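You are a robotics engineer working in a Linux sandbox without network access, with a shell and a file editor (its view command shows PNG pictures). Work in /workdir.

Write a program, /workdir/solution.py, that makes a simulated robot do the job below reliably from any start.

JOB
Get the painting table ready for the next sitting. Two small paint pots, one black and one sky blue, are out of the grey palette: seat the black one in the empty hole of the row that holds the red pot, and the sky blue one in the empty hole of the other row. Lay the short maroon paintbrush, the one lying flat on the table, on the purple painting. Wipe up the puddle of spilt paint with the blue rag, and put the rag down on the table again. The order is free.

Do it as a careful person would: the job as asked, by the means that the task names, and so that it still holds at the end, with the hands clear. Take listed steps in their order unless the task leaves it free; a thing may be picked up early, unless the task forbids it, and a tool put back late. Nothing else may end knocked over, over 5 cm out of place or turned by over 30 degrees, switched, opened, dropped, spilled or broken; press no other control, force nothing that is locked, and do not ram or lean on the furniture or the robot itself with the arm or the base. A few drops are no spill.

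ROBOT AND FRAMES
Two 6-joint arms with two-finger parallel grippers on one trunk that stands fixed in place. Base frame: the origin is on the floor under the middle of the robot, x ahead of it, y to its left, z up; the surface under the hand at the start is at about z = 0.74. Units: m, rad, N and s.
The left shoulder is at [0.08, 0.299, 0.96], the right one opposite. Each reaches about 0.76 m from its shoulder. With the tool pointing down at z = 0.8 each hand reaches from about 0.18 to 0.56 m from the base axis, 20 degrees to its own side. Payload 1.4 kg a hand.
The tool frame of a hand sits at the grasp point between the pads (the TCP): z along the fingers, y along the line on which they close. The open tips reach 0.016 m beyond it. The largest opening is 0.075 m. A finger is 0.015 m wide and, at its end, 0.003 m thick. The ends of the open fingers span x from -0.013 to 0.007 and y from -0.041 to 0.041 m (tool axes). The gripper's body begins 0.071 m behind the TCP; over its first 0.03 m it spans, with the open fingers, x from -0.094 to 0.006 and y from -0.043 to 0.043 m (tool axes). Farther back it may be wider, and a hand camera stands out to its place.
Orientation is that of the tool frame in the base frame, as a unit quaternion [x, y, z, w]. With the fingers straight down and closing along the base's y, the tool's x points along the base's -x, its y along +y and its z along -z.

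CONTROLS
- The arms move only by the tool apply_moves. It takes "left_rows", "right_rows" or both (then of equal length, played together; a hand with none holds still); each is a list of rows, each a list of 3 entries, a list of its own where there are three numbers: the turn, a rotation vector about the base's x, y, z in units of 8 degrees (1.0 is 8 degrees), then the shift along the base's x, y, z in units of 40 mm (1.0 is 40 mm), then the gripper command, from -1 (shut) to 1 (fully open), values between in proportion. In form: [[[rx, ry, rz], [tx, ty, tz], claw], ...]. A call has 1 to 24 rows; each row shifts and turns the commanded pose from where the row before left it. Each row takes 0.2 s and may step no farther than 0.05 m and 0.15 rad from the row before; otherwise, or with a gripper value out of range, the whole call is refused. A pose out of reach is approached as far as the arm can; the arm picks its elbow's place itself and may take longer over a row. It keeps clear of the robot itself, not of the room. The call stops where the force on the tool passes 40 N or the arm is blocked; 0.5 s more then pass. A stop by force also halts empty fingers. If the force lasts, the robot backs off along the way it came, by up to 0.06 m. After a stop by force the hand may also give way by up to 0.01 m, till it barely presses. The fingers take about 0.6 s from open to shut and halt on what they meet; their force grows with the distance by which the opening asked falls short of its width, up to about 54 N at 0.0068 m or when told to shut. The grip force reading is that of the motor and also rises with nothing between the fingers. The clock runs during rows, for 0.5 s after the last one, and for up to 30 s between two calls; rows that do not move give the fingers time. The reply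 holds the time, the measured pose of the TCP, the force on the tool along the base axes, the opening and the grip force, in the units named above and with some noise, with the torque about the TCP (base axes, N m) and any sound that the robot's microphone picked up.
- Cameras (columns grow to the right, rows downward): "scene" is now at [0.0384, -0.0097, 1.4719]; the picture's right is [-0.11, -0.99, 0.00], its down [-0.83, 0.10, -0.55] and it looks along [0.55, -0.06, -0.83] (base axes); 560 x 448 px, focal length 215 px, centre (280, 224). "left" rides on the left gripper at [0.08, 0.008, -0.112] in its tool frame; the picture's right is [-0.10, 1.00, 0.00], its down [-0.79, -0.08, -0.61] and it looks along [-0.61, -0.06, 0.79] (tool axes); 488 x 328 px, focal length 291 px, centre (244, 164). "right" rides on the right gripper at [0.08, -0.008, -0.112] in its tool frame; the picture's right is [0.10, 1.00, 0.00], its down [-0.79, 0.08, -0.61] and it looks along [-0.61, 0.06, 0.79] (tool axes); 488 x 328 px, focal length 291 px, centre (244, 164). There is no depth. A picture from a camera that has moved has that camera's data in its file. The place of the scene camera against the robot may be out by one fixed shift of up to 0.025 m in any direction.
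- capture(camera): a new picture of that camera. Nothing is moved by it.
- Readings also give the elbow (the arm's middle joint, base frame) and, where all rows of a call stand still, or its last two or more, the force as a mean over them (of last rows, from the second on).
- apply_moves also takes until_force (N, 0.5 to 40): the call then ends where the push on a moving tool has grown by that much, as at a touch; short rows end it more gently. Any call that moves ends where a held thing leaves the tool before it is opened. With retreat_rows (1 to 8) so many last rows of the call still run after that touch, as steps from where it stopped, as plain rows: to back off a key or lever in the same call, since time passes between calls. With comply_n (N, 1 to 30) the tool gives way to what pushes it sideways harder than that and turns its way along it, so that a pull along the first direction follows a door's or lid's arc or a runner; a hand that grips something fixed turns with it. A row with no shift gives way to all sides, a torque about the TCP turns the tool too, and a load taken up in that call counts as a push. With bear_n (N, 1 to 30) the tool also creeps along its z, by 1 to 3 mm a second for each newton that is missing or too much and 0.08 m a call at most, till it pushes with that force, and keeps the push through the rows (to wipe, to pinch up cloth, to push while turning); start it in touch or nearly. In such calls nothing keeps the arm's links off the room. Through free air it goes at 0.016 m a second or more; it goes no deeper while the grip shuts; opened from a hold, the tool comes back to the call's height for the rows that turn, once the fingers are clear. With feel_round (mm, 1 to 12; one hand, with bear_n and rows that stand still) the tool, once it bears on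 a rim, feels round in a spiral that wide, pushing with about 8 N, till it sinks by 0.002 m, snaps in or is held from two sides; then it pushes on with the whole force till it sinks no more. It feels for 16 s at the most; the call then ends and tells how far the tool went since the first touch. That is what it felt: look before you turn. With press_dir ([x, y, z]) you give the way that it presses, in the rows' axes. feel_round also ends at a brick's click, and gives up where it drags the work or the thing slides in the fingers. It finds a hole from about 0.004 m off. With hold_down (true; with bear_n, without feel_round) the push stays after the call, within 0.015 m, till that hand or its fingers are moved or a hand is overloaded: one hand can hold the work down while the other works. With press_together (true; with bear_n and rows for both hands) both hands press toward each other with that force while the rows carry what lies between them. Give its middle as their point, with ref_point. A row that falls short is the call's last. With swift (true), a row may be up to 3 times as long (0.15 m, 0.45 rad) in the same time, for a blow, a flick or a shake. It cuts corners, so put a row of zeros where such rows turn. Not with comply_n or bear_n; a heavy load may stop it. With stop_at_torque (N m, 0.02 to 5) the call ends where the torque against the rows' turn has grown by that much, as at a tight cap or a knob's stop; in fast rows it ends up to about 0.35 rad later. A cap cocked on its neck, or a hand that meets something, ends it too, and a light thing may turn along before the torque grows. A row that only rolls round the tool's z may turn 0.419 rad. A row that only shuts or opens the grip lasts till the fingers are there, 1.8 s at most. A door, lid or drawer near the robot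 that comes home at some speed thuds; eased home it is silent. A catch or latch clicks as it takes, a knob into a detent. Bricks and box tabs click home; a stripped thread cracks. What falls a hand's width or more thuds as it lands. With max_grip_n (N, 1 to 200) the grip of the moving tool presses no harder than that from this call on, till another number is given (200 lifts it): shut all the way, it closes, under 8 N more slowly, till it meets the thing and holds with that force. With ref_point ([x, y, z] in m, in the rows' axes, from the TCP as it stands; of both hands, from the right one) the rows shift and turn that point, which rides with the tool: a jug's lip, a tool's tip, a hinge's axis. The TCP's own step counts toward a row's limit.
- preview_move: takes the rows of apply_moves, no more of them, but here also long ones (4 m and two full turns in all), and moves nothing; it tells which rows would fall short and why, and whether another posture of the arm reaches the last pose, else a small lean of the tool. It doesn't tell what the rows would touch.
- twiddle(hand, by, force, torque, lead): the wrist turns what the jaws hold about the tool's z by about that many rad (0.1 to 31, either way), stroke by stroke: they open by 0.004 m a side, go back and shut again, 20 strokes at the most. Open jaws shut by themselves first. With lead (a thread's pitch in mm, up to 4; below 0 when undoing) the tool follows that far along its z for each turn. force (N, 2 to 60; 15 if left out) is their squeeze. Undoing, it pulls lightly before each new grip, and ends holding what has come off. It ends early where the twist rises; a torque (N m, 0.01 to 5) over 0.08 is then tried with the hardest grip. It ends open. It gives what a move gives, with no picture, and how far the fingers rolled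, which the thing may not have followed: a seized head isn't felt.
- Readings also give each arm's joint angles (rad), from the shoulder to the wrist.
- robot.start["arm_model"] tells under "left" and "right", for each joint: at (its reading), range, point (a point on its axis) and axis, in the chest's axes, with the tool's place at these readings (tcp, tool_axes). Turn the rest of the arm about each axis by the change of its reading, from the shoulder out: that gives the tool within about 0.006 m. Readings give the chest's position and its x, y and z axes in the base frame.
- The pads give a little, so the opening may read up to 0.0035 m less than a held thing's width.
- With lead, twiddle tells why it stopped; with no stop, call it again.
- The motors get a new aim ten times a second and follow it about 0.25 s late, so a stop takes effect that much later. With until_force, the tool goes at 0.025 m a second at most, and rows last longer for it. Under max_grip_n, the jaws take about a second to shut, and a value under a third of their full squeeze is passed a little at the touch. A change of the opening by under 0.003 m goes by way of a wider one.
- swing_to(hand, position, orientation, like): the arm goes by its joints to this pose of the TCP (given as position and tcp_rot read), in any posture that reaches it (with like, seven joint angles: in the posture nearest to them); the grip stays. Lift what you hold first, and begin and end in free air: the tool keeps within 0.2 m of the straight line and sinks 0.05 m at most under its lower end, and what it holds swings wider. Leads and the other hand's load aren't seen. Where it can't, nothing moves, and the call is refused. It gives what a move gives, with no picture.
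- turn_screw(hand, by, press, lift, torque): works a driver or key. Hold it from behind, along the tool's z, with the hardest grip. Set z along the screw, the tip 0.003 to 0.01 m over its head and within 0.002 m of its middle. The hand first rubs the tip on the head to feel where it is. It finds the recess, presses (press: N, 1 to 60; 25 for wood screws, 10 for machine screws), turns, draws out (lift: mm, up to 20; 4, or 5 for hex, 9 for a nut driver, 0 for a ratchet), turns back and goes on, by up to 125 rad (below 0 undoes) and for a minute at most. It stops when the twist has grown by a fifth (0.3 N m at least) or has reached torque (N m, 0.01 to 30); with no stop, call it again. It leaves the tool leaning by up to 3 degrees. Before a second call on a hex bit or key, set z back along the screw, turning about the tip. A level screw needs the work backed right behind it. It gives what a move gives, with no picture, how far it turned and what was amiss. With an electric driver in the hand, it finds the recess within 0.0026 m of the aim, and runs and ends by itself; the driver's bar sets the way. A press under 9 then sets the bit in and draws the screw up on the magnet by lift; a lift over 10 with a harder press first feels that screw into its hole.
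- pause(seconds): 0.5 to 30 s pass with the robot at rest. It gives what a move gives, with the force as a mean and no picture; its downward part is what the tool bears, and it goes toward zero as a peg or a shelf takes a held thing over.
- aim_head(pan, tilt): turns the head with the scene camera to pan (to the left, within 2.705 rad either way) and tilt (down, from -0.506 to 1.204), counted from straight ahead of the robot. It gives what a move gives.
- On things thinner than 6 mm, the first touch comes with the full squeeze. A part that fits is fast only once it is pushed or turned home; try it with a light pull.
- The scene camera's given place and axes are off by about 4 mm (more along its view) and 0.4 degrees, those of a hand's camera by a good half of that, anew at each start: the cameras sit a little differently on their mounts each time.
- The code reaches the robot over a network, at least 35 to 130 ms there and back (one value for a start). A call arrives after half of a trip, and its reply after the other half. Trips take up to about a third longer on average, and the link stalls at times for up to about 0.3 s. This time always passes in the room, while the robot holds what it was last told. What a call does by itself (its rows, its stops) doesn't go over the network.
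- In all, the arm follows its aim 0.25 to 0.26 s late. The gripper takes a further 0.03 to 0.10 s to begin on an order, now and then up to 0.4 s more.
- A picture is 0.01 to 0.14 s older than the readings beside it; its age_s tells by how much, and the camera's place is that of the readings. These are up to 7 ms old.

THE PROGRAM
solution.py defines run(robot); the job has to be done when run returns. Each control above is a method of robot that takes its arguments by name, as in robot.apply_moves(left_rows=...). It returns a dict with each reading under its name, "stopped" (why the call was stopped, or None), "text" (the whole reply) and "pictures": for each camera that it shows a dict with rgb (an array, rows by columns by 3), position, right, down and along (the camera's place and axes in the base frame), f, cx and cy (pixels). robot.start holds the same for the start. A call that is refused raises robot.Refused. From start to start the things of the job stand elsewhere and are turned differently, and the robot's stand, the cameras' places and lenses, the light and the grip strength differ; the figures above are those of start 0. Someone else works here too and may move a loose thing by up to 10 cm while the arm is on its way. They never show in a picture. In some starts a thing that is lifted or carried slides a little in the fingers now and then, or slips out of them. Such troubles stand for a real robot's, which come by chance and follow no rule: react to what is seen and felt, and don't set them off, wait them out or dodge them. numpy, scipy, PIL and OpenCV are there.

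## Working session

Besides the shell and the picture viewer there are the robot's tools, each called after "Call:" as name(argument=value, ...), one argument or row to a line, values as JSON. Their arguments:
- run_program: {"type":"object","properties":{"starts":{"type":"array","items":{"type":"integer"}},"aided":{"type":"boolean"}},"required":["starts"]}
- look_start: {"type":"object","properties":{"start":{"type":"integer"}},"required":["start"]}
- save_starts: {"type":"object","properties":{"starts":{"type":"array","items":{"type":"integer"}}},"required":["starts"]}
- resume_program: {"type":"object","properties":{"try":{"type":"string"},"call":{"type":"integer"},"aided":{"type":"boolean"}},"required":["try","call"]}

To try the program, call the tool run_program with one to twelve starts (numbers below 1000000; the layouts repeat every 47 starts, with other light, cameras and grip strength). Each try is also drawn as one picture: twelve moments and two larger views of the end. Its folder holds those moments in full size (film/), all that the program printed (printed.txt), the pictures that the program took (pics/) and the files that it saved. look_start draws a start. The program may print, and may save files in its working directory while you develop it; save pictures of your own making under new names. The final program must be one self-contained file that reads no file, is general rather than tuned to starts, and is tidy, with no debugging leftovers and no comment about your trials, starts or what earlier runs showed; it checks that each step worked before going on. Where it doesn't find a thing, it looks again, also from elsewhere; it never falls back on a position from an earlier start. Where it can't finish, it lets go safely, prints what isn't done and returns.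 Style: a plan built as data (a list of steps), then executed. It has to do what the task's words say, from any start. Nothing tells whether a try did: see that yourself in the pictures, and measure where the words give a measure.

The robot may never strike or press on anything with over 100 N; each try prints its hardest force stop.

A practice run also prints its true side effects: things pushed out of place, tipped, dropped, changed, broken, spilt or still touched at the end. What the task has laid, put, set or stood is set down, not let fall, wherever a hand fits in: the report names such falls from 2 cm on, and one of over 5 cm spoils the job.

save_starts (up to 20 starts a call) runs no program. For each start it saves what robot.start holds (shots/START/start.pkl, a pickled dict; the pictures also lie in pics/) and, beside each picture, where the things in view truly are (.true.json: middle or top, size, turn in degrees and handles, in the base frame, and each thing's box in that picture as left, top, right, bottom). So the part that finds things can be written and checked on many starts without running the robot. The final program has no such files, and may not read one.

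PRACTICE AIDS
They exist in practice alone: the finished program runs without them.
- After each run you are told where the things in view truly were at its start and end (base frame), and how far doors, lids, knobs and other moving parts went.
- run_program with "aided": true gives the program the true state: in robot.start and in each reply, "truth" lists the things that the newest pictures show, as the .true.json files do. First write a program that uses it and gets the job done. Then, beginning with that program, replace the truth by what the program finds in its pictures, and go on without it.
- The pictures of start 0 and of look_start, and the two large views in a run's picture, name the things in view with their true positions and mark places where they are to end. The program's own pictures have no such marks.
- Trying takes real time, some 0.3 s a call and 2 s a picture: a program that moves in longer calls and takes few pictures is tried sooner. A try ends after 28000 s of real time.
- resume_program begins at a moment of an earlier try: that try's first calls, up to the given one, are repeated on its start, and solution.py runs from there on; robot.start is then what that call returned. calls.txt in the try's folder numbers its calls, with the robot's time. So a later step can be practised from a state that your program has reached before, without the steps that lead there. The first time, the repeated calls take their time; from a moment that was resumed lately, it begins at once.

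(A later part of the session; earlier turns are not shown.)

```bash
cd /workdir && ls && cat src/a_geom.py && cat src/b_view.py
```

```text
e1.py
e2.py
e3.py
e4.py
kin.py
lib0.py
lib1.py
pics
runs
shots
solution.py
src
start0
t.py
tmp
tools.py
tscene.py
"""Gets the painting table ready: seats two pots, lays the brush on the painting, wipes up the spill."""
import copy
import itertools
import math
from dataclasses import dataclass

import cv2
import numpy as np
from scipy import ndimage
from scipy.optimize import minimize
from scipy.spatial.transform import Rotation

# Sizes of the things (m); heights are above the table.
TABLE_Z = 0.74
POT_RIM, POT_FOOT, POT_HEIGHT = 0.019, 0.015, 0.015
CELL_PITCH, HOLE_RADIUS = 0.042, 0.0185
PALETTE_SIZE, PALETTE_TOP, SEATED_RIM = (0.256, 0.089), 0.015, 0.0185
BRUSH_LENGTH, BRUSH_THICKNESS = 0.2, 0.009
PAINTING_SIZE, PAINTING_TOP = (0.349, 0.283), 0.004

# The robot: places in the tool frame, and the plate that carries both arms in the base frame.
MAX_OPENING = 0.075
FINGERTIP = np.array([0.006, 0.0, 0.016])
HAND_CAMERA = np.array([0.08, 0.0, -0.112])
PLATE_LOW, PLATE_HIGH = np.array([-0.08, -0.42, 0.87]), np.array([0.15, 0.42, 0.9])

UP = np.array([0.0, 0.0, 1.0])


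class Trouble(Exception):
    """A step did not come out as planned."""


# ---------------------------------------------------------------- geometry

def turn(vector):
    return Rotation.from_rotvec(vector).as_matrix()


def turn_between(start, end):
    return Rotation.from_matrix(end @ start.T).as_rotvec()


def about(axis, angle):
    c, s = math.cos(angle), math.sin(angle)
    return np.array({"x": [[1, 0, 0], [0, c, -s], [0, s, c]],
                     "y": [[c, 0, s], [0, 1, 0], [-s, 0, c]],
                     "z": [[c, -s, 0], [s, c, 0], [0, 0, 1]]}[axis])


def heading_of(vector):
    return math.atan2(vector[1], vector[0])


def towards(heading):
    return np.array([math.cos(heading), math.sin(heading), 0.0])


def flat(vector):
    return np.asarray(vector) * [1.0, 1.0, 0.0]


def at_height(point, height):
    return np.array([point[0], point[1], TABLE_Z + height])


def length(vector):
    return float(np.linalg.norm(vector))


def unit(vectors):
    return vectors / (np.linalg.norm(vectors, axis=-1, keepdims=True) + 1e-12)


def circle(count):
    angles = np.arange(count) * 2 * math.pi / count
    return np.stack([np.cos(angles), np.sin(angles), np.zeros(count)], axis=1)


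def tool_axes(heading, tilt=0.0, lean=0.0):
    """Fingers down, tilted forward along the heading and leaning to its left."""
    return about("z", heading) @ about("x", lean) @ about("y", math.pi - tilt)


class Chain:
    """Kinematics of one arm. Joints: heading, shoulder, elbow, wrist pitch, wrist swing, roll."""

    LOW = np.array([-2.5, -1.4, 0.35, -1.2, -1.4, -1.95])
    HIGH = np.array([2.5, 1.95, 2.7, 1.74, 1.4, 1.95])

    def __init__(self, model, chest):
        points, axes = np.array(model["point"]) + chest, np.array(model["axis"])
        centre = points[5] + axes[5] * ((points[4] - points[5]) @ axes[5])
        self.base = np.array([points[0, 0], points[0, 1], points[1, 2]])
        self.offset = length(flat(points[1] - points[0]))
        self.upper, self.fore = length(points[3] - points[1]), length(points[4] - points[3])
        self.neck = length(centre - points[4])
        self.hand = np.array(model["tool_axes"]) @ (np.array(model["tcp"]) + chest - centre)

    def links(self, joints):
        """Shoulder, elbow, wrist, wrist centre and TCP, and the tool's axes."""
        out, slopes = towards(joints[0]), np.cumsum(joints[1:4])
        points = [self.base + self.offset * out]
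        for size, slope in zip((self.upper, self.fore, self.neck), slopes):
            points.append(points[-1] + size * (math.sin(slope) * out + math.cos(slope) * UP))
        axes = about("z", joints[0]) @ about("y", slopes[2]) @ about("x", joints[4]) @ about("z", joints[5])
        return points + [points[-1] + axes @ self.hand], axes

    def pose(self, joints):
        points, axes = self.links(joints)
        return points[-1], axes

    def joints(self, position, axes):
        """Joint angles for a pose; the elbow is straight where the pose is too far."""
        centre = position - axes @ self.hand - self.base
        heading = heading_of(centre)
        local = about("z", -heading) @ axes
        slope = math.atan2(local[0, 2], local[2, 2]) % (2 * math.pi)
        swing, roll = -math.asin(np.clip(local[1, 2], -1, 1)), math.atan2(local[1, 0], local[1, 1])
        out = length(centre[:2]) - self.offset - self.neck * math.sin(slope)
        up = centre[2] - self.neck * math.cos(slope)
        bend = (out ** 2 + up ** 2 - self.upper ** 2 - self.fore ** 2) / (2 * self.upper * self.fore)
        elbow = math.acos(np.clip(bend, -1, 1))
        shoulder = math.atan2(out, up) - math.atan2(self.fore * math.sin(elbow),
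                                                    self.upper + self.fore * math.cos(elbow))
        return np.array([heading, shoulder, elbow, slope - shoulder - elbow, swing, roll])

    def reaches(self, position, axes):
        """Whether the pose is within the joints' ranges, with the hand clear of the plate and the table."""
        joints = self.joints(position, axes)
        if (joints < self.LOW).any() or (joints > self.HIGH).any():
            return False
        body = position + np.array([HAND_CAMERA, (0.04, 0, -0.13), (0, 0.045, -0.08), (0, -0.045, -0.08),
                                    (-0.08, 0.04, -0.085), (-0.08, -0.04, -0.085), (-0.044, 0, -0.16),
                                    (0, 0, -0.01)]) @ axes.T
        from_plate = np.linalg.norm(body - np.clip(body, PLATE_LOW, PLATE_HIGH), axis=1)
        under_plate = (body[:, 0] < PLATE_HIGH[0] + 0.03) & (body[:, 2] < PLATE_HIGH[2])
        return from_plate.min() > 0.035 and not under_plate.any() and body[:-1, 2].min() > TABLE_Z + 0.036


# ---------------------------------------------------------------- pictures

def sample(image, pixels):
    """Values at fractional pixels; nan outside the image."""
    spots = (np.asarray(pixels) - 0.5).astype(np.float32).reshape(-1, 2)
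    count = len(spots)
    spots = np.pad(spots, ((0, -count % 256), (0, 0))).reshape(-1, 256, 2)
    values = cv2.remap(image, spots, None, cv2.INTER_LINEAR, borderValue=(math.nan,) * 4)
    return values.reshape(-1, *image.shape[2:])[:count].reshape(*np.shape(pixels)[:-1], *image.shape[2:])


def blur(image, sigma):
    return cv2.GaussianBlur(image, (0, 0), sigma)


def disc(radius):
    return cv2.getStructuringElement(cv2.MORPH_ELLIPSE, (2 * round(radius) + 1,) * 2)


def opponent(tone):
    """Brightness, red against green, and yellow against blue."""
    red, green, blue = np.moveaxis(tone, -1, 0)
    return np.stack([(red + green + blue) / 3, red - green, (red + green) / 2 - blue], axis=-1)


def blackness(tone):
    return np.clip((0.8 - tone.max(axis=-1)) / 0.55, 0, 1)


def blueness(tone):
    red, green, blue = np.moveaxis(tone, -1, 0)
    return np.clip(np.minimum(blue - red, 2.5 * (green - red)) / (blue + 0.15) / 0.3, 0, 1) * (blue > 0.5)


def redness(tone):
    red, green, blue = np.moveaxis(tone, -1, 0)
    return (red - np.maximum(green, blue)) / (red + 0.1)


def brownness(tone):
    red, green, blue = np.moveaxis(tone, -1, 0)
    return np.minimum(red - blue, 3 * np.minimum(red - green, green - blue)) / (red + 0.15)


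def is_table(tone):
    return (tone.min(axis=-1) > 0.55) & (np.ptp(tone, axis=-1) < 0.2 * tone.max(axis=-1))


class View:
    """A picture, in tones that make the table white, with its camera's pose."""

    def __init__(self, picture):
        self.rgb = np.asarray(picture["rgb"], np.float32)
        self.origin = np.array(picture["position"], float)
        self.axes = Rotation.from_matrix(np.array([picture[k] for k in ("right", "down", "along")]).T).as_matrix()
        self.f, self.centre = picture["f"], np.array([picture["cx"], picture["cy"]])
        self.hidden = np.zeros(self.rgb.shape[:2], np.uint8)
        self.tone = None

    def balance(self):
        """Takes the commonest bright colour on the table's plane for white."""
        rows, columns = np.mgrid[0:self.rgb.shape[0]:3, 0:self.rgb.shape[1]:3]
        spots = self.on_level(np.stack([columns, rows], axis=-1), 0)
        colours = self.rgb[::3, ::3]
        useful = (np.linalg.norm(spots[..., :2] - [0.5, 0], axis=-1) < 0.55) & (self.hidden[::3, ::3] == 0)
        colours = colours[useful] if useful.sum() > 200 else colours.reshape(-1, 3)
        low, high = np.percentile(colours.min(axis=1), [60, 92])
        bright = colours[(colours.min(axis=1) >= low) & (colours.min(axis=1) <= high)]
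        self.tone = self.rgb / np.maximum(np.median(bright, axis=0), 20)

    def depth(self, points):
        return (np.asarray(points) - self.origin) @ self.axes[:, 2]

    def project(self, points):
        local = (np.asarray(points) - self.origin) @ self.axes
        return self.centre + self.f * local[..., :2] / np.maximum(local[..., 2:], 1e-3)

    def on_level(self, pixels, height):
        slopes = (np.asarray(pixels) - self.centre) / self.f
        rays = slopes @ self.axes[:, :2].T + self.axes[:, 2]
        return self.origin + rays * (TABLE_Z + height - self.origin[2]) / np.minimum(rays[..., 2:], -1e-3)

    def hide_hull(self, points, margin):
        """Marks what lies behind a convex body as hidden; the margin is in pixels."""
        hull = cv2.convexHull(np.clip(self.project(points), -4000, 4000).astype(np.int32))
        cv2.fillConvexPoly(self.hidden, hull, 1)
        cv2.polylines(self.hidden, [hull], True, 1, 2 * margin + 1)

    def seen(self, image=None):
        """The tones (or another image of the same size), nan where hidden."""
        return np.where(self.hidden[..., None] > 0, np.float32("nan"), self.tone if image is None else image)

    def moved(self, rotation, shift, pivot):
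        other = copy.copy(self)
        other.origin, other.axes = pivot + rotation @ (self.origin - pivot) + shift, rotation @ self.axes
        return other


class TopView:
    """A level plane as a view shows it, laid out square to the base frame; nan where unseen."""

    def __init__(self, view, middle, half, step, height=0.0):
        self.step, self.height = step, height
        self.corner = np.asarray(middle[:2]) - half
        columns, rows = np.meshgrid(*(np.arange(round(2 * h / step)) + 0.5 for h in np.broadcast_to(half, 2)))
        self.points = self.place(np.stack([columns, rows], axis=-1))
        image = view.seen()
        per_step = view.f * step / length(at_height(middle, height) - view.origin)
        if per_step > 1.5:
            image = blur(image, per_step / 3)
        self.tone = sample(image, view.project(self.points))
        self.seen = np.isfinite(self.tone[..., 0])

    def place(self, pixels):
        xy = self.corner + np.asarray(pixels) * self.step
        return np.concatenate([xy, np.full(xy.shape[:-1] + (1,), TABLE_Z + self.height)], axis=-1)

    def pixel(self, points):
        return (np.asarray(points)[..., :2] - self.corner) / self.step

    def near(self, point, radius):
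        return np.linalg.norm(flat(self.points - point), axis=-1) < radius

    def turned(self, image, heading):
        """The image with that heading along its rows, and the places of its pixels."""
        count = round(math.hypot(*image.shape[:2]))
        middle = np.array(image.shape[1::-1]) / 2
        spin = about("z", heading)[:2, :2]
        shift = middle - spin @ np.full(2, count / 2 - 0.5) - 0.5
        result = cv2.warpAffine(image, np.c_[spin, shift], (count, count), flags=cv2.INTER_LINEAR | cv2.WARP_INVERSE_MAP,
                                borderValue=(math.nan,) * 4)
        return result, lambda row, column: self.place(spin @ [column, row] + shift + 0.5)


def peak(image):
    row, column = np.unravel_index(np.argmax(image), image.shape)
    return float(image[row, column]), row, column


def largest_patch(mask):
    labels, count = ndimage.label(mask)
    return labels == 1 + np.argmax(np.bincount(labels.ravel())[1:]) if count else labels > 0


def hull_of(mask):
    filled = np.zeros(mask.shape, np.uint8)
    if mask.any():
        cv2.fillConvexPoly(filled, cv2.convexHull(cv2.findNonZero(mask.astype(np.uint8))), 1)
    return filled > 0


def grown(mask, radius):
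    """The mask widened by so many pixels, or narrowed where they are below zero."""
    return (cv2.dilate if radius > 0 else cv2.erode)(mask.astype(np.uint8), disc(abs(radius))) > 0


def fit_edges(image, outline, start, spread, reaches, mean=None):
    """Fits a model to the edges of an image (nan where hidden).

    outline(values) gives pixels and their outward normals. The values are drawn to their mean as the spread
    tells. Returns the values, and for each point whether it is in sight and whether it lies on an edge.
    """
    values = np.array(start, float)
    mean = values.copy() if mean is None else mean
    for reach in reaches:
        pixels, normals = outline(values)
        steps = np.arange(-reach - 0.75, reach + 0.76, 0.25)
        profiles = sample(image, pixels[:, None] + steps[:, None] * normals[:, None])
        in_sight = np.isfinite(profiles).all(axis=(1, 2))
        slopes = np.nan_to_num(np.linalg.norm(profiles[:, 6:] - profiles[:, :-6], axis=-1))
        steps = steps[3:-3]
        crests = np.zeros_like(slopes)
        crests[:, 1:-1] = slopes[:, 1:-1] * (slopes[:, 1:-1] >= slopes[:, 2:]) * (slopes[:, 1:-1] >= slopes[:, :-2])
        best = np.argmax(np.sqrt(crests) * np.exp(-0.5 * (steps / (0.7 * reach)) ** 2), axis=1)
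        strength = np.clip(crests[np.arange(len(best)), best] / 0.1, 0, 1) * in_sight
        found = steps[best]
        nudges = np.diag(spread) * 0.02
        jacobian = np.stack([((outline(values + d)[0] - pixels) * normals).sum(axis=1) / 0.02 for d in nudges], axis=1)
        change = np.zeros(len(values))
        for width in (reach, reach / 2, reach / 4, reach / 5):
            weights = strength / (1 + ((found - jacobian @ change) / max(width, 0.6)) ** 2) ** 2 / max(reach / 2, 1) ** 2
            change = np.linalg.solve(jacobian.T @ (jacobian * weights[:, None]) + np.eye(len(values)),
                                     jacobian.T @ (weights * found) + (mean - values) / spread)
        values = values + change * spread
    return values, in_sight, (abs(found - jacobian @ change) < 1.0) & (strength > 0.3)


def edge_image(view):
    """Colours for finding edges, without the small glints."""
    dull = cv2.morphologyEx(view.tone, cv2.MORPH_OPEN, np.ones((3, 3), np.uint8))
    return view.seen(blur(opponent(dull) * np.float32([1, 1.5, 1.5]), 0.6))


def rings_outline(view, centres, radii, spokes):
    """Pixels and outward normals of circles; the spokes are unit vectors in their plane."""
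    points = np.asarray(centres)[:, None] + np.asarray(radii)[:, None, None] * spokes
    pixels = view.project(points)
    along = unit(np.roll(pixels, -1, axis=1) - np.roll(pixels, 1, axis=1))
    return pixels.reshape(-1, 2), (along[..., ::-1] * [-1, 1]).reshape(-1, 2)
```

```bash
cd /workdir && cat src/c_find.py && cat src/d_hide.py && cat tscene.py && cat tools.py
```

```text
# ---------------------------------------------------------------- finding things

CELLS = np.array([((i - 2.5) * CELL_PITCH, j * CELL_PITCH, 0) for i in range(6) for j in (-0.5, 0.5)])
LANDS = np.array([((i - 2) * CELL_PITCH, j * 0.039, 0) for i in range(5) for j in (-1, 0, 1)]
                 + [(i * 0.122, j * 0.037, 0) for i in (-1, 1) for j in (-1, 0, 1)])


@dataclass
class Palette:
    middle: np.ndarray
    heading: float
    empty: list
    red: int
    spots: np.ndarray
    looks: np.ndarray

    def place(self, local):
        return self.middle + np.asarray(local) @ about("z", self.heading).T

    def cell(self, index, height=PALETTE_TOP):
        return self.place(CELLS[index] + height * UP)

    def covers(self, points, margin):
        local = (points - self.middle) @ about("z", self.heading)
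        return (abs(local[..., :2]) < np.array(PALETTE_SIZE) / 2 + margin).all(axis=-1)


@dataclass
class Bar:
    """Something long and flat: a middle, the heading of its long side, and its length and width."""
    middle: np.ndarray
    heading: float
    size: tuple

    def ends(self):
        return self.middle + np.outer([-0.5, 0.5], towards(self.heading)) * self.size[0]

    def margin(self, points):
        """How far the points lie inside the edges."""
        local = (np.asarray(points) - self.middle) @ about("z", self.heading)
        return (np.array(self.size) / 2 - abs(local[..., :2])).min(axis=-1)


def work_area(view, step, height=0.0):
    """The top view of all that the arms can reach, and where the table is in it."""
    top = TopView(view, (0.55, 0.0), np.array([0.45, 0.8]), step, height)
    bare = grown(grown(is_table(np.nan_to_num(top.tone)), -0.012 / step), 0.012 / step)
    labels, count = ndimage.label(bare)
    sizes = np.bincount(labels.ravel()) * step ** 2
    sizes[0] = 0
    top.table = hull_of(sizes[labels] > 0.02)
    return top


def find_palette(view):
    """Two rows of six round cells that stand out from an even grey land between them."""
    top = work_area(view, 0.002, SEATED_RIM)
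    colours = opponent(top.tone)
    cells = blur(colours, 0.005 / top.step)
    vivid = np.nan_to_num(np.hypot(cells[..., 1], cells[..., 2])) * top.table
    rows, columns = np.nonzero((vivid == ndimage.maximum_filter(vivid, 15)) & (vivid > 0.2))
    order = np.argsort(-vivid[rows, columns])[:25]
    seeds = top.place(np.stack([columns[order], rows[order]], axis=1) + 0.5)

    def score(poses):
        spin = np.exp(1j * poses[:, 2:])

        def look(image, local):
            xy = poses[:, :1] + 1j * poses[:, 1:2] + spin * (local[:, 0] + 1j * local[:, 1])
            return sample(image, top.pixel(np.stack([xy.real, xy.imag], axis=-1)))

        land = look(colours, LANDS)
        grey = np.median(np.nan_to_num(land), axis=1, keepdims=True)
        uneven = np.nan_to_num(np.linalg.norm(land - grey, axis=-1), nan=0.3).clip(0, 0.3).mean(axis=1)
        contrast = np.nan_to_num(np.linalg.norm(look(cells, CELLS) - grey, axis=-1)).clip(0, 0.45)
        return np.sqrt(contrast * 0.45).mean(axis=1) - 1.5 * uneven - np.hypot(grey[:, 0, 1], grey[:, 0, 2])

    poses = np.array([[*(seed - about("z", heading) @ cell)[:2], heading] for heading in np.arange(0, 2 * math.pi, 0.05)
                      for seed in seeds for cell in CELLS[::2]])
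    if not len(poses):
        return None
    scale = np.array([0.003, 0.003, 0.03])
    fits = [minimize(lambda v: -score(v[None] * scale)[0], pose / scale, method="Nelder-Mead",
                     options={"initial_simplex": pose / scale + np.r_[np.eye(3), [[0, 0, 0]]], "xatol": 0.05})
            for pose in poses[np.argsort(-score(poses))[:8]]]
    best = min(fits, key=lambda fit: fit.fun)
    x, y, heading = best.x * scale
    spots = np.array([(a, b, SEATED_RIM - 0.001) for a in np.arange(-0.138, 0.139, 0.006)
                      for b in np.arange(-0.048, 0.049, 0.006)])
    palette = Palette(at_height((x, y), 0), heading, [], 0, spots, None)
    palette.looks = sample(colours, top.pixel(palette.place(spots)))
    inside = sample(top.tone, top.pixel(palette.place(CELLS[:, None] + 0.011 * circle(12))))
    if -best.fun < 0.12 or np.isnan(inside).any():
        return None
    tones = np.median(inside, axis=1)
    land = np.nanmedian(sample(top.tone, top.pixel(palette.place(LANDS))), axis=0)
    palette.red = int(np.argmax(redness(tones)))
    palette.empty = [i for i, tone in enumerate(tones / land) if is_empty_hole(tone)]
    palette.score = -best.fun
    palette.tones = tones / land
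    return palette if redness(tones[palette.red]) > 0.4 else None


def is_empty_hole(tone):
    """The tone, relative to the palette's land, is a darker shade of the same grey."""
    return 0.4 < tone.mean() < 0.9 and tone[2] - tone[1] < 0.03 and np.ptp(tone) < 0.13


def ring_response(top, feature):
    """How well a pot's rim at each place shows the feature all round, and the ground beside it does not."""
    image = np.nan_to_num(feature).astype(np.float32)
    rows, columns = image.shape

    def around(source, radius, spoke):
        shift = np.float32([[1, 0, -radius * spoke[0] / top.step], [0, 1, -radius * spoke[1] / top.step]])
        return cv2.warpAffine(source, shift, (columns, rows))

    rim = np.array([np.maximum.reduce([around(image, r, s) for r in (0.012, 0.0145, 0.017)]) for s in circle(16)])
    ground = np.array([around(image, 0.027, s) for s in circle(16)])
    return np.sort(rim - ground, axis=0)[3:12].mean(axis=0) + 0.3 * (rim - ground).mean(axis=0)


def find_pot(top, colour, allowed):
    """The middle of the rim of the pot with that colour."""
    response = blur(ring_response(top, colour(top.tone)), 0.0015 / top.step)
    score, row, column = peak(response * (allowed & top.seen))
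    top.score = score
    return top.place(np.array([column, row]) + 0.5) if score > 0.3 else None


def find_brush(top, allowed, headings=np.arange(0, math.pi, 0.03)):
    """A thin dark line with brighter ground on both sides; its size is the length that shows."""
    light = np.where(allowed, blur(top.tone.mean(axis=-1), 0.0012 / top.step), np.float32("nan"))
    side, run = round(0.009 / top.step), round(0.85 * BRUSH_LENGTH / top.step)
    best = (0,)
    for heading in headings:
        image, place = top.turned(light, heading)
        ground = np.minimum(np.roll(image, side, axis=0), np.roll(image, -side, axis=0))
        ridge = np.nan_to_num(((ground - image) / np.maximum(ground, 0.5)).clip(-0.1, 0.35) * (ground > 0.4))
        score, row, column = peak(cv2.blur(ridge, (run, 1)))
        if score > best[0]:
            best = (score, heading, place(row, column))
    top.score = best[0]
    if best[0] < 0.1:
        return None
    heading, middle = best[1:]
    along = np.arange(-0.17, 0.17, top.step)
    across = np.arange(-0.012, 0.0121, 0.001)
    for _ in range(2):
        axes = about("z", heading)
        strip = sample(light, top.pixel(middle + along[:, None, None] * axes[:, 0] + across[:, None] * axes[:, 1]))
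        ground = np.minimum(strip[:, :3].mean(axis=1), strip[:, -3:].mean(axis=1))[:, None]
        dark = np.nan_to_num((ground - strip) / np.maximum(ground, 0.5))[:, 5:-5]
        on = largest_patch(ndimage.binary_closing(dark.max(axis=1) > 0.13, np.ones(round(0.025 / top.step))))
        weights = (dark[on] - 0.08).clip(0, 0.25)
        if on.sum() * top.step < 0.06:
            return None
        offsets = weights @ across[5:-5] / (weights.sum(axis=1) + 1e-6)
        centre = (along[on][0] + along[on][-1]) / 2
        slope, offset = np.polyfit(along[on] - centre, offsets, 1, w=weights.max(axis=1))
        middle, heading = middle + axes @ [centre, offset, 0], heading + slope
    return Bar(middle, heading, (on.sum() * top.step, BRUSH_THICKNESS))


def find_painting(top):
    """The rectangle of the painting's size that holds most of what is purple or patterned."""
    colours = np.nan_to_num(opponent(top.tone))
    red, green, blue = np.moveaxis(top.tone, -1, 0)
    purple = blur((np.minimum(red, blue) - green) / (green + 0.1), 1.0)
    pattern = blur(np.linalg.norm(colours - blur(colours, 2.0), axis=-1), 1.5)
    painted = np.maximum(purple / 0.05, pattern / 0.05 - 0.3).clip(0, 1) * (blur(colours[..., 0], 2.0) > 0.6)
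    evidence = np.where(top.table, painted - 0.45, -0.45).astype(np.float32) * top.seen
    box = tuple(round(s / top.step) for s in PAINTING_SIZE)
    best = (0,)
    for heading in np.arange(0, math.pi, 0.025):
        image, place = top.turned(evidence, heading)
        score, row, column = peak(cv2.blur(np.nan_to_num(image), box))
        if score > best[0]:
            best = (score, heading, place(row, column))
    top.score = best[0]
    top.painted = painted
    return Bar(best[2], best[1], PAINTING_SIZE) if best[0] > 0.25 else None


def rag_mask(top):
    """The largest broad patch of dark blue."""
    red, green, blue = np.moveaxis(np.nan_to_num(blur(top.tone, 0.002 / top.step)), -1, 0)
    denim = (blue < 0.8) & (blue > 1.2 * red + 0.01) & (blue - green > 0.6 * (green - red)) & (green > 0.95 * red)
    solid = ndimage.binary_fill_holes(grown(grown(denim, 0.006 / top.step), -0.006 / top.step))
    return largest_patch(grown(grown(solid, -0.017 / top.step), 0.017 / top.step))


def paint_mask(top):
    """Wet brown paint."""
    tone = np.nan_to_num(top.tone)
    return (brownness(tone) > 0.2) & (tone[..., 0] > 0.45)


def find_puddle(top, allowed):
    """The places within the largest outline of wet paint."""
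    paint = paint_mask(top) & allowed
    labels, count = ndimage.label(grown(paint, 0.01 / top.step))
    patches = [hull_of(paint & (labels == i + 1)) for i in range(count)]
    patches = [p for p in patches if is_table(np.nan_to_num(top.tone[grown(p, 8) & ~grown(p, 3)])).mean() > 0.6]
    best = max(patches, key=np.sum, default=None)
    return top.points[best] if best is not None and best.sum() * top.step ** 2 > 0.002 else None


def scene_view(reply, chains):
    """The scene camera's picture, with what the robot itself covers hidden."""
    view = View(reply["pictures"]["scene"])
    view.hide_hull(list(itertools.product(*zip(PLATE_LOW, PLATE_HIGH))), 1)
    ball = unit(np.array(list(itertools.product((-1, 0, 1), repeat=3))))
    for side, chain in chains.items():
        position, axes = tool_pose(reply, side)
        (shoulder, elbow, wrist, centre, _), _ = chain.links(chain.joints(position, axes))
        palm = position + axes @ [-0.044, 0, -0.09]
        for a, b, radius in ((shoulder, elbow, 0.05), (elbow, wrist, 0.055), (wrist, centre, 0.06), (centre, palm, 0.06),
                             (palm, position, 0.055), (palm, position + axes @ HAND_CAMERA, 0.025)):
            view.hide_hull(np.r_[a + radius * ball, b + radius * ball], 2)
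    view.balance()
    return view


def tool_pose(reply, side):
    return np.array(reply[f"{side}_position"], float), Rotation.from_quat(reply[f"{side}_tcp_rot"]).as_matrix()


def finger_corners(opening, sign):
    """Corners of one finger in the tool frame."""
    corners = np.array([(0.009, 0, 0.016), (0.009, 0.003, 0.015), (0.002, 0, 0.017), (0.009, 0.022, -0.045),
                        (0.009, 0.025, -0.065), (-0.045, 0, -0.035), (0.009, 0, -0.07)])
    return (corners + [0, opening / 2, 0]) * [1, sign, 1]


def hand_view(reply, side):
    """A hand camera's picture, with what the gripper covers hidden."""
    view = View(reply["pictures"][side])
    position, axes = tool_pose(reply, side)
    for sign in (-1, 1):
        view.hide_hull(position + finger_corners(reply[f"{side}_gripper_width"], sign) @ axes.T, 4)
    view.hide_hull(position + np.array(list(itertools.product((0.009, -0.1), (-0.08, 0.08), (-0.06, -0.075)))) @ axes.T, 4)
    view.balance()
    return view
for f in 'a_geom b_view c_find d_hide'.split(): exec(open(f'src/{f}.py').read())
from tools import *
import time,sys,warnings; warnings.simplefilter('ignore')
def chains(s): return {k:Chain(s['arm_model'][k],np.array(s['chest position'])) for k in ('left','right')}
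ims=[];ims2=[]
for run in sorted(glob.glob('runs/007*')):
    st=int(run.split('start')[1])%47; s=pics(run)[0][3]; t=truth(st); v=scene_view(s,chains(load(st))); t0=time.time()
    g=lambda k:np.array(t[k].get('centre',t[k].get('top'))) if k in t else np.full(3,np.nan)
    pal=find_palette(v); out=f'{st:2d} '
    e=lambda p,k:'   None   ' if p is None else '%4.0f %4.0f '%tuple((p-g(k))[:2]*1000)
    out+='pal '+e(pal and pal.middle,'paint palette')+(f'{pal.score:.2f} {pal.red} {pal.empty}' if pal else '')
    if len(sys.argv)>1: print(pal.tones[[0,1,2,3,8,9,10,11]].round(2).tolist())
    top=work_area(v,.002,POT_HEIGHT); ok=top.table&~(pal.covers(top.points,0.0) if pal else False)
    for n,c in (('black',blackness),('sky blue',blueness)):
        p=find_pot(top,c,ok); out+=' |'+n[:3]+e(p,n+' paint pot')+'%.2f'%top.score
    top=work_area(v,.003,0.004); pa=find_painting(top); out+=' |pnt'+e(pa and pa.middle,'painted canvas panel')+'%.2f'%top.score
    ims2.append(np.repeat((np.nan_to_num(top.painted)*255).astype(np.uint8)[...,None],3,2).transpose(1,0,2)[::-1,::-1])
    top=work_area(v,.0025,0.004); r=rag_mask(top); b=find_brush(top,top.table&~grown(r,4)&~(pal.covers(top.points,0.01) if pal else False)); out+=' |br'+e(b and b.middle,'short maroon paintbrush')+'%.2f'%top.score+(' %.2f'%b.size[0] if b else '')
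    out+=' |rag'+e(top.points[r].mean(0) if r.any() else None,'paint rag')+'%.3f'%(r.sum()*top.step**2)
    pu=find_puddle(top,top.table&~(pal.covers(top.points,0.01) if pal else False)); out+=' |pud '+('None' if pu is None else '%s %.4f'%((about('z',-np.radians(t['painting table']['yaw']-180))@(pu.mean(0)-g('paint rag')))[:2].round(2),len(pu)*top.step**2))
    print(out,'%.1fs'%(time.time()-t0))
    im=(np.nan_to_num(top.tone)*180).clip(0,255).astype(np.uint8); im[~top.table]//=2; im[r,1]+=60
    if pu is not None: 
        px=top.pixel(pu).astype(int); im[px[:,1],px[:,0],2]=255
    if b: cv2.line(im,*[tuple(x) for x in top.pixel(b.ends()).astype(int).tolist()],(0,255,0),1)
    if pa: cv2.polylines(im,[top.pixel(pa.middle+np.array([[1,1,0],[1,-1,0],[-1,-1,0],[-1,1,0]])*[.349/2,.283/2,0]@about('z',pa.heading).T).astype(np.int32)],True,(255,0,0))
    ims.append(im.transpose(1,0,2)[::-1,::-1])
save('tmp/a.png',grid(ims,3)); save('tmp/b.png',grid(ims2,4))
import pickle, json, numpy as np, cv2
def load(s): return pickle.load(open(f'/workdir/shots/{s}/start.pkl','rb'))
def truth(s):
    d={}
    for c in ['scene','left','right']:
        for t in json.load(open(f'/workdir/shots/{s}/pics/000_{c}.true.json'))['things']:
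            d.setdefault(t['name'],t)
    return d
def save(name,rgb): cv2.imwrite(name,np.ascontiguousarray(rgb[...,::-1]))
def grid(ims,n):
    h=max(i.shape[0] for i in ims); w=max(i.shape[1] for i in ims)
    rows=(len(ims)+n-1)//n
    o=np.zeros((rows*h,n*w,3),np.uint8)
    for k,i in enumerate(ims):
        o[k//n*h:k//n*h+i.shape[0],k%n*w:k%n*w+i.shape[1]]=i
    return o
def proj(p,X):
    X=np.asarray(X,float)-np.asarray(p['position']); z=X@np.asarray(p['along'])
    return np.stack([p['cx']+p['f']*(X@np.asarray(p['right']))/z,p['cy']+p['f']*(X@np.asarray(p['down']))/z],-1)
def topview(p,c,half,res,z=0.74):
    n=int(2*half/res); g=(np.arange(n)-n/2+.5)*res
    X=np.stack(np.broadcast_arrays(c[0]-g[:,None],c[1]-g[None,:],z),-1)
    uv=proj(p,X).astype(np.float32)-.5
    return cv2.remap(p['rgb'],uv[...,0],uv[...,1],cv2.INTER_CUBIC)
import glob,os
def last(n=1): return sorted(glob.glob('/workdir/runs/*'))[-n:]
def pics(run):
    L=pickle.load(open(run+'/log.pkl','rb'))
    from scipy.spatial.transform import Rotation
    st={k:v for k,v in load(int(run.split('start')[1].split('_')[0])%47).items() if k!='pictures'}; out=[]
    for t,r in L:
        if t=='move':
            if 'qc' in r: st[r['side']+'_position']=r['p']; st[r['side']+'_tcp_rot']=Rotation.from_matrix(r['R']).as_quat()
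            else: st.update(r)
        else:
            for c,p in r['pictures'].items(): out.append((t,c,p,{**st,**r}))
    return out
def sheet(run,name,n=4,sel=None,crop=None):
    ims=[]
    for k,(t,c,p,r) in enumerate(pics(run)):
        if sel is not None and k not in sel: continue
        im=p['rgb'][::-1,::-1].copy() if c!='scene' else p['rgb'][60:388,36:524].copy()
        cv2.putText(im,f'{k} {t}',(4,322),0,.5,(0,255,0),1); ims.append(im)
    save(name,grid(ims,n))
```

```bash
cd /workdir && cat lib0.py kin.py lib1.py e4.py; ls runs; cat shots/0/pics/000_scene.true.json | head -150
```

```text
import math, pickle
import numpy as np, cv2
from scipy.spatial.transform import Rotation as Rot
def tool_axes(heading, tilt=0.0, roll=0.0):
    base=np.diag([-1.,1,-1])
    return (Rot.from_euler('z',heading)*Rot.from_euler('y',-tilt)).as_matrix()@base@Rot.from_euler('z',roll).as_matrix()
LOG=[]
class Arm:
    def __init__(s,robot,side):
        s.robot=robot; s.side=side; s.read(robot.start); s.cp=s.p.copy(); s.cR=s.R.copy(); s.claw=1.
    def read(s,r):
        s.r=r; s.p=np.array(r[s.side+'_position']); s.R=Rot.from_quat(r[s.side+'_tcp_rot']).as_matrix()
        s.f=np.array(r[s.side+'_ft_force']); s.w=r[s.side+'_gripper_width']
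    def go(s,p=None,R=None,claw=None,step=.04,turn=.13,hold=0,tag='',**kw):
        p=s.cp if p is None else np.array(p,float); R=s.cR if R is None else R
        if claw is not None: s.claw=claw
        d=p-s.cp; w=Rot.from_matrix(R@s.cR.T).as_rotvec()
        n=max(1,math.ceil(np.linalg.norm(d)/step),math.ceil(np.linalg.norm(w)/turn))
        rows=[[list(w/n/math.radians(8)),list(d/n/.04),s.claw]]*n+[[[0,0,0],[0,0,0],s.claw]]*hold
        for i in range(0,len(rows),24):
            r=s.robot.apply_moves(**{s.side+'_rows':rows[i:i+24]},**kw); s.read(r)
            if r['stopped']: break
        s.cp=p.copy(); s.cR=R.copy()
        print(tag,s.side,'cmd',s.cp.round(4),'err',((s.p-s.cp)*1000).round(1),'rot',np.degrees(Rot.from_matrix(s.R@s.cR.T).as_rotvec()).round(1),'f',s.f,'w',s.w,r['stopped'],list(r['pictures']),r['clock'])
        return r
def snap(robot,cam,tag):
    r=robot.capture(camera=cam); LOG.append((tag,dict(r))); pickle.dump(LOG,open('log.pkl','wb')); return r
def thing(r,name):
    for t in r['truth']:
        if t['name']==name: return t
def rx(a): return Rot.from_euler('x',a).as_matrix()
def ry(a): return Rot.from_euler('y',a).as_matrix()
def rz(a): return Rot.from_euler('z',a).as_matrix()
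def wrap(a): return (a+np.pi)%(2*np.pi)-np.pi
class Chain:
    def __init__(s,model,chest):
        pt=np.array(model['point'])+chest; ax=np.array(model['axis']); T=np.array(model['tool_axes']); tcp=np.array(model['tcp'])+chest
        s.base=np.array([pt[0,0],pt[0,1],pt[1,2]]); s.off=np.linalg.norm(pt[1,:2]-pt[0,:2])
        s.upper=np.linalg.norm(pt[3]-pt[1]); s.fore=np.linalg.norm(pt[4]-pt[3])
        c=pt[5]+ax[5]*((pt[4]-pt[5])@ax[5]); s.neck=np.linalg.norm(c-pt[4])
        s.hand=np.linalg.solve(T.T if False else T.T,tcp-c) if False else None
        s.c=c; s.T=T; s.tcp=tcp
        s.hand=np.array([0.044,0,0.1663])
    def fk(s,q):
        H=rz(q[0]); up=lambda a: H@np.array([np.sin(a),0,np.cos(a)])
        sh=s.base+H[:,0]*s.off; el=sh+s.upper*up(q[1]); wr=el+s.fore*up(q[1]+q[2]); a=q[1]+q[2]+q[3]
        R=H@ry(a)@rx(q[4])@rz(q[5])
        return wr+s.neck*up(a)+R@s.hand,R
    def ik(s,p,R):
        c=p-R@s.hand-s.base; h=np.arctan2(c[1],c[0]); M=rz(-h)@R
        a,b,g=Rot.from_matrix(M).as_euler('YXZ'); a%=2*np.pi
        r=np.hypot(c[0],c[1])-s.off-s.neck*np.sin(a); z=c[2]-s.neck*np.cos(a)
        k=(r*r+z*z-s.upper**2-s.fore**2)/(2*s.upper*s.fore)
        if abs(k)>1: return None
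        e=np.arccos(k); sh=np.arctan2(r,z)-np.arctan2(s.fore*np.sin(e),s.upper+s.fore*k)
        return np.array([h,sh,e,a-sh-e,b,g])
class JArm(Arm):
    def __init__(s,robot,side):
        s.ch=Chain(robot.start['arm_model'][side],np.array(robot.start['chest position'])); Arm.__init__(s,robot,side)
    def path(s,poses,claw=None,tag='',quiet=False,**kw):
        if claw is not None: s.claw=claw
        rows=[]
        for p,R in poses:
            rows.append([list(Rot.from_matrix(R@s.cR.T).as_rotvec()/math.radians(8)),list((p-s.cp)/.04),s.claw]); s.cp,s.cR=p,R
        for i in range(0,len(rows),24):
            r=s.robot.apply_moves(**{s.side+'_rows':rows[i:i+24]},**kw); s.read(r)
            if r['stopped']: break
        qc=s.ch.ik(s.cp,s.cR); qm=s.ch.ik(s.p,s.R)
        LOG.append(('move',dict(side=s.side,tag=tag,qc=qc,qm=qm,cp=s.cp,cR=s.cR,p=s.p,R=s.R,f=s.f,j=r[s.side+'_joint angles'])))
        if not quiet: print(tag,s.side,s.cp.round(3),'err',((s.p-s.cp)*1000).round(1),'dq',None if qm is None or qc is None else ((qm-qc)*1000).round(0),'f',s.f,'w',s.w,r['stopped'])
        return r
    def goq(s,q,**kw):
        q0=s.ch.ik(s.cp,s.cR); n=1
        while True:
            ps=[s.ch.fk(q0+(q-q0)*k/n) for k in range(n+1)]
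            if all(np.linalg.norm(a[0]-b[0])<.04 and Rot.from_matrix(a[1]@b[1].T).magnitude()<.13 for a,b in zip(ps,ps[1:])): break
            n+=1
        return s.path(ps[1:],**kw)
    def goj(s,p,R,**kw):
        q=s.ch.ik(np.array(p,float),R)
        if q is None: print('unreachable',p); return
        return s.goq(q,**kw)
    def radial(s,p,tilt,dh=0,roll=0):
        d=np.array(p)-s.ch.base; return tool_axes(np.arctan2(d[1],d[0])+dh,tilt,roll)
def run(robot):
    L=JArm(robot,'left'); Rr=JArm(robot,'right')
    for a,s in ((L,1),(Rr,-1)):
        q=a.ch.ik(a.cp,a.cR)
        a.goq(np.array([q[0],-.8,1.6,.77,0,0]))
        a.goq(np.array([.6*s,-.8,1.6,.77,0,0]))
    robot.aim_head(pan=0,tilt=1.0); snap(robot,'scene','park')
004_start0
005_start4
006_start0
006_start4
007_start1
007_start10
007_start11
007_start12
007_start18
007_start19
007_start3
007_start32
007_start44
007_start45
007_start54
007_start9
{"time_s": 0.0, "things": [{"name": "black paint pot", "centre": [0.273, 0.282, 0.748], "size": [0.038, 0.038, 0.015], "yaw": -115.0, "tilt": 0, "foot_top_z": [0.74, 0.755], "box": [181, 289, 193, 301]}, {"name": "near right palette socket", "top": [0.541, 0.361, 0.743], "size": [0.037, 0.037], "yaw": 180.0}, {"name": "sky blue paint pot", "centre": [0.369, 0.281, 0.748], "size": [0.038, 0.038, 0.015], "yaw": 10.0, "tilt": 0, "foot_top_z": [0.74, 0.755], "box": [185, 262, 196, 273]}, {"name": "far right palette socket", "top": [0.54, 0.319, 0.743], "size": [0.037, 0.037], "yaw": 180.0}, {"name": "short maroon paintbrush", "centre": [0.325, 0.19, 0.744], "size": [0.2, 0.009, 0.009], "yaw": 154.0, "tilt": 1, "foot_top_z": [0.738, 0.751], "box": [201, 254, 230, 306]}, {"name": "painted canvas panel", "centre": [0.656, 0.0, 0.742], "size": [0.283, 0.349, 0.004], "yaw":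 21.0, "tilt": 0, "foot_top_z": [0.74, 0.744], "box": [222, 169, 297, 228]}, {"name": "paint rag", "centre": [0.517, 0.529, 0.749], "corners": [[0.451, 0.433, 0.754], [0.589, 0.434, 0.75], [0.586, 0.622, 0.743], [0.45, 0.63, 0.748]], "top_z": 0.761, "box": [97, 221, 160, 258]}, {"name": "painting table", "top": [0.569, 0.315, 0.74], "size": [0.722, 1.79], "yaw": 180.0}, {"name": "mauve paint pot", "centre": [0.582, 0.318, 0.751], "size": [0.038, 0.038, 0.015], "yaw": 5.0, "tilt": 0, "foot_top_z": [0.743, 0.759], "box": [183, 216, 193, 223]}, {"name": "grey paint pot", "centre": [0.583, 0.36, 0.751], "size": [0.038, 0.038, 0.015], "yaw": -32.0, "tilt": 0, "foot_top_z": [0.743, 0.759], "box": [173, 216, 182, 224]}, {"name": "pink paint pot", "centre": [0.624, 0.317, 0.751], "size": [0.038, 0.038, 0.015], "yaw": -32.0, "tilt": 0, "foot_top_z": [0.743, 0.759], "box": [185, 208, 194, 215]}, {"name": "red paint pot", "centre": [0.625, 0.359, 0.751], "size": [0.038, 0.038, 0.015], "yaw": -69.0, "tilt": 0, "foot_top_z": [0.743, 0.759], "box": [174, 208, 184, 216]}, {"name": "paint palette", "centre": [0.646, 0.338, 0.748], "size": [0.256, 0.089, 0.014], "yaw": 179.0, "tilt": 0, "foot_top_z": [0.742, 0.755], "box": [172, 186, 199, 234]}]}
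```

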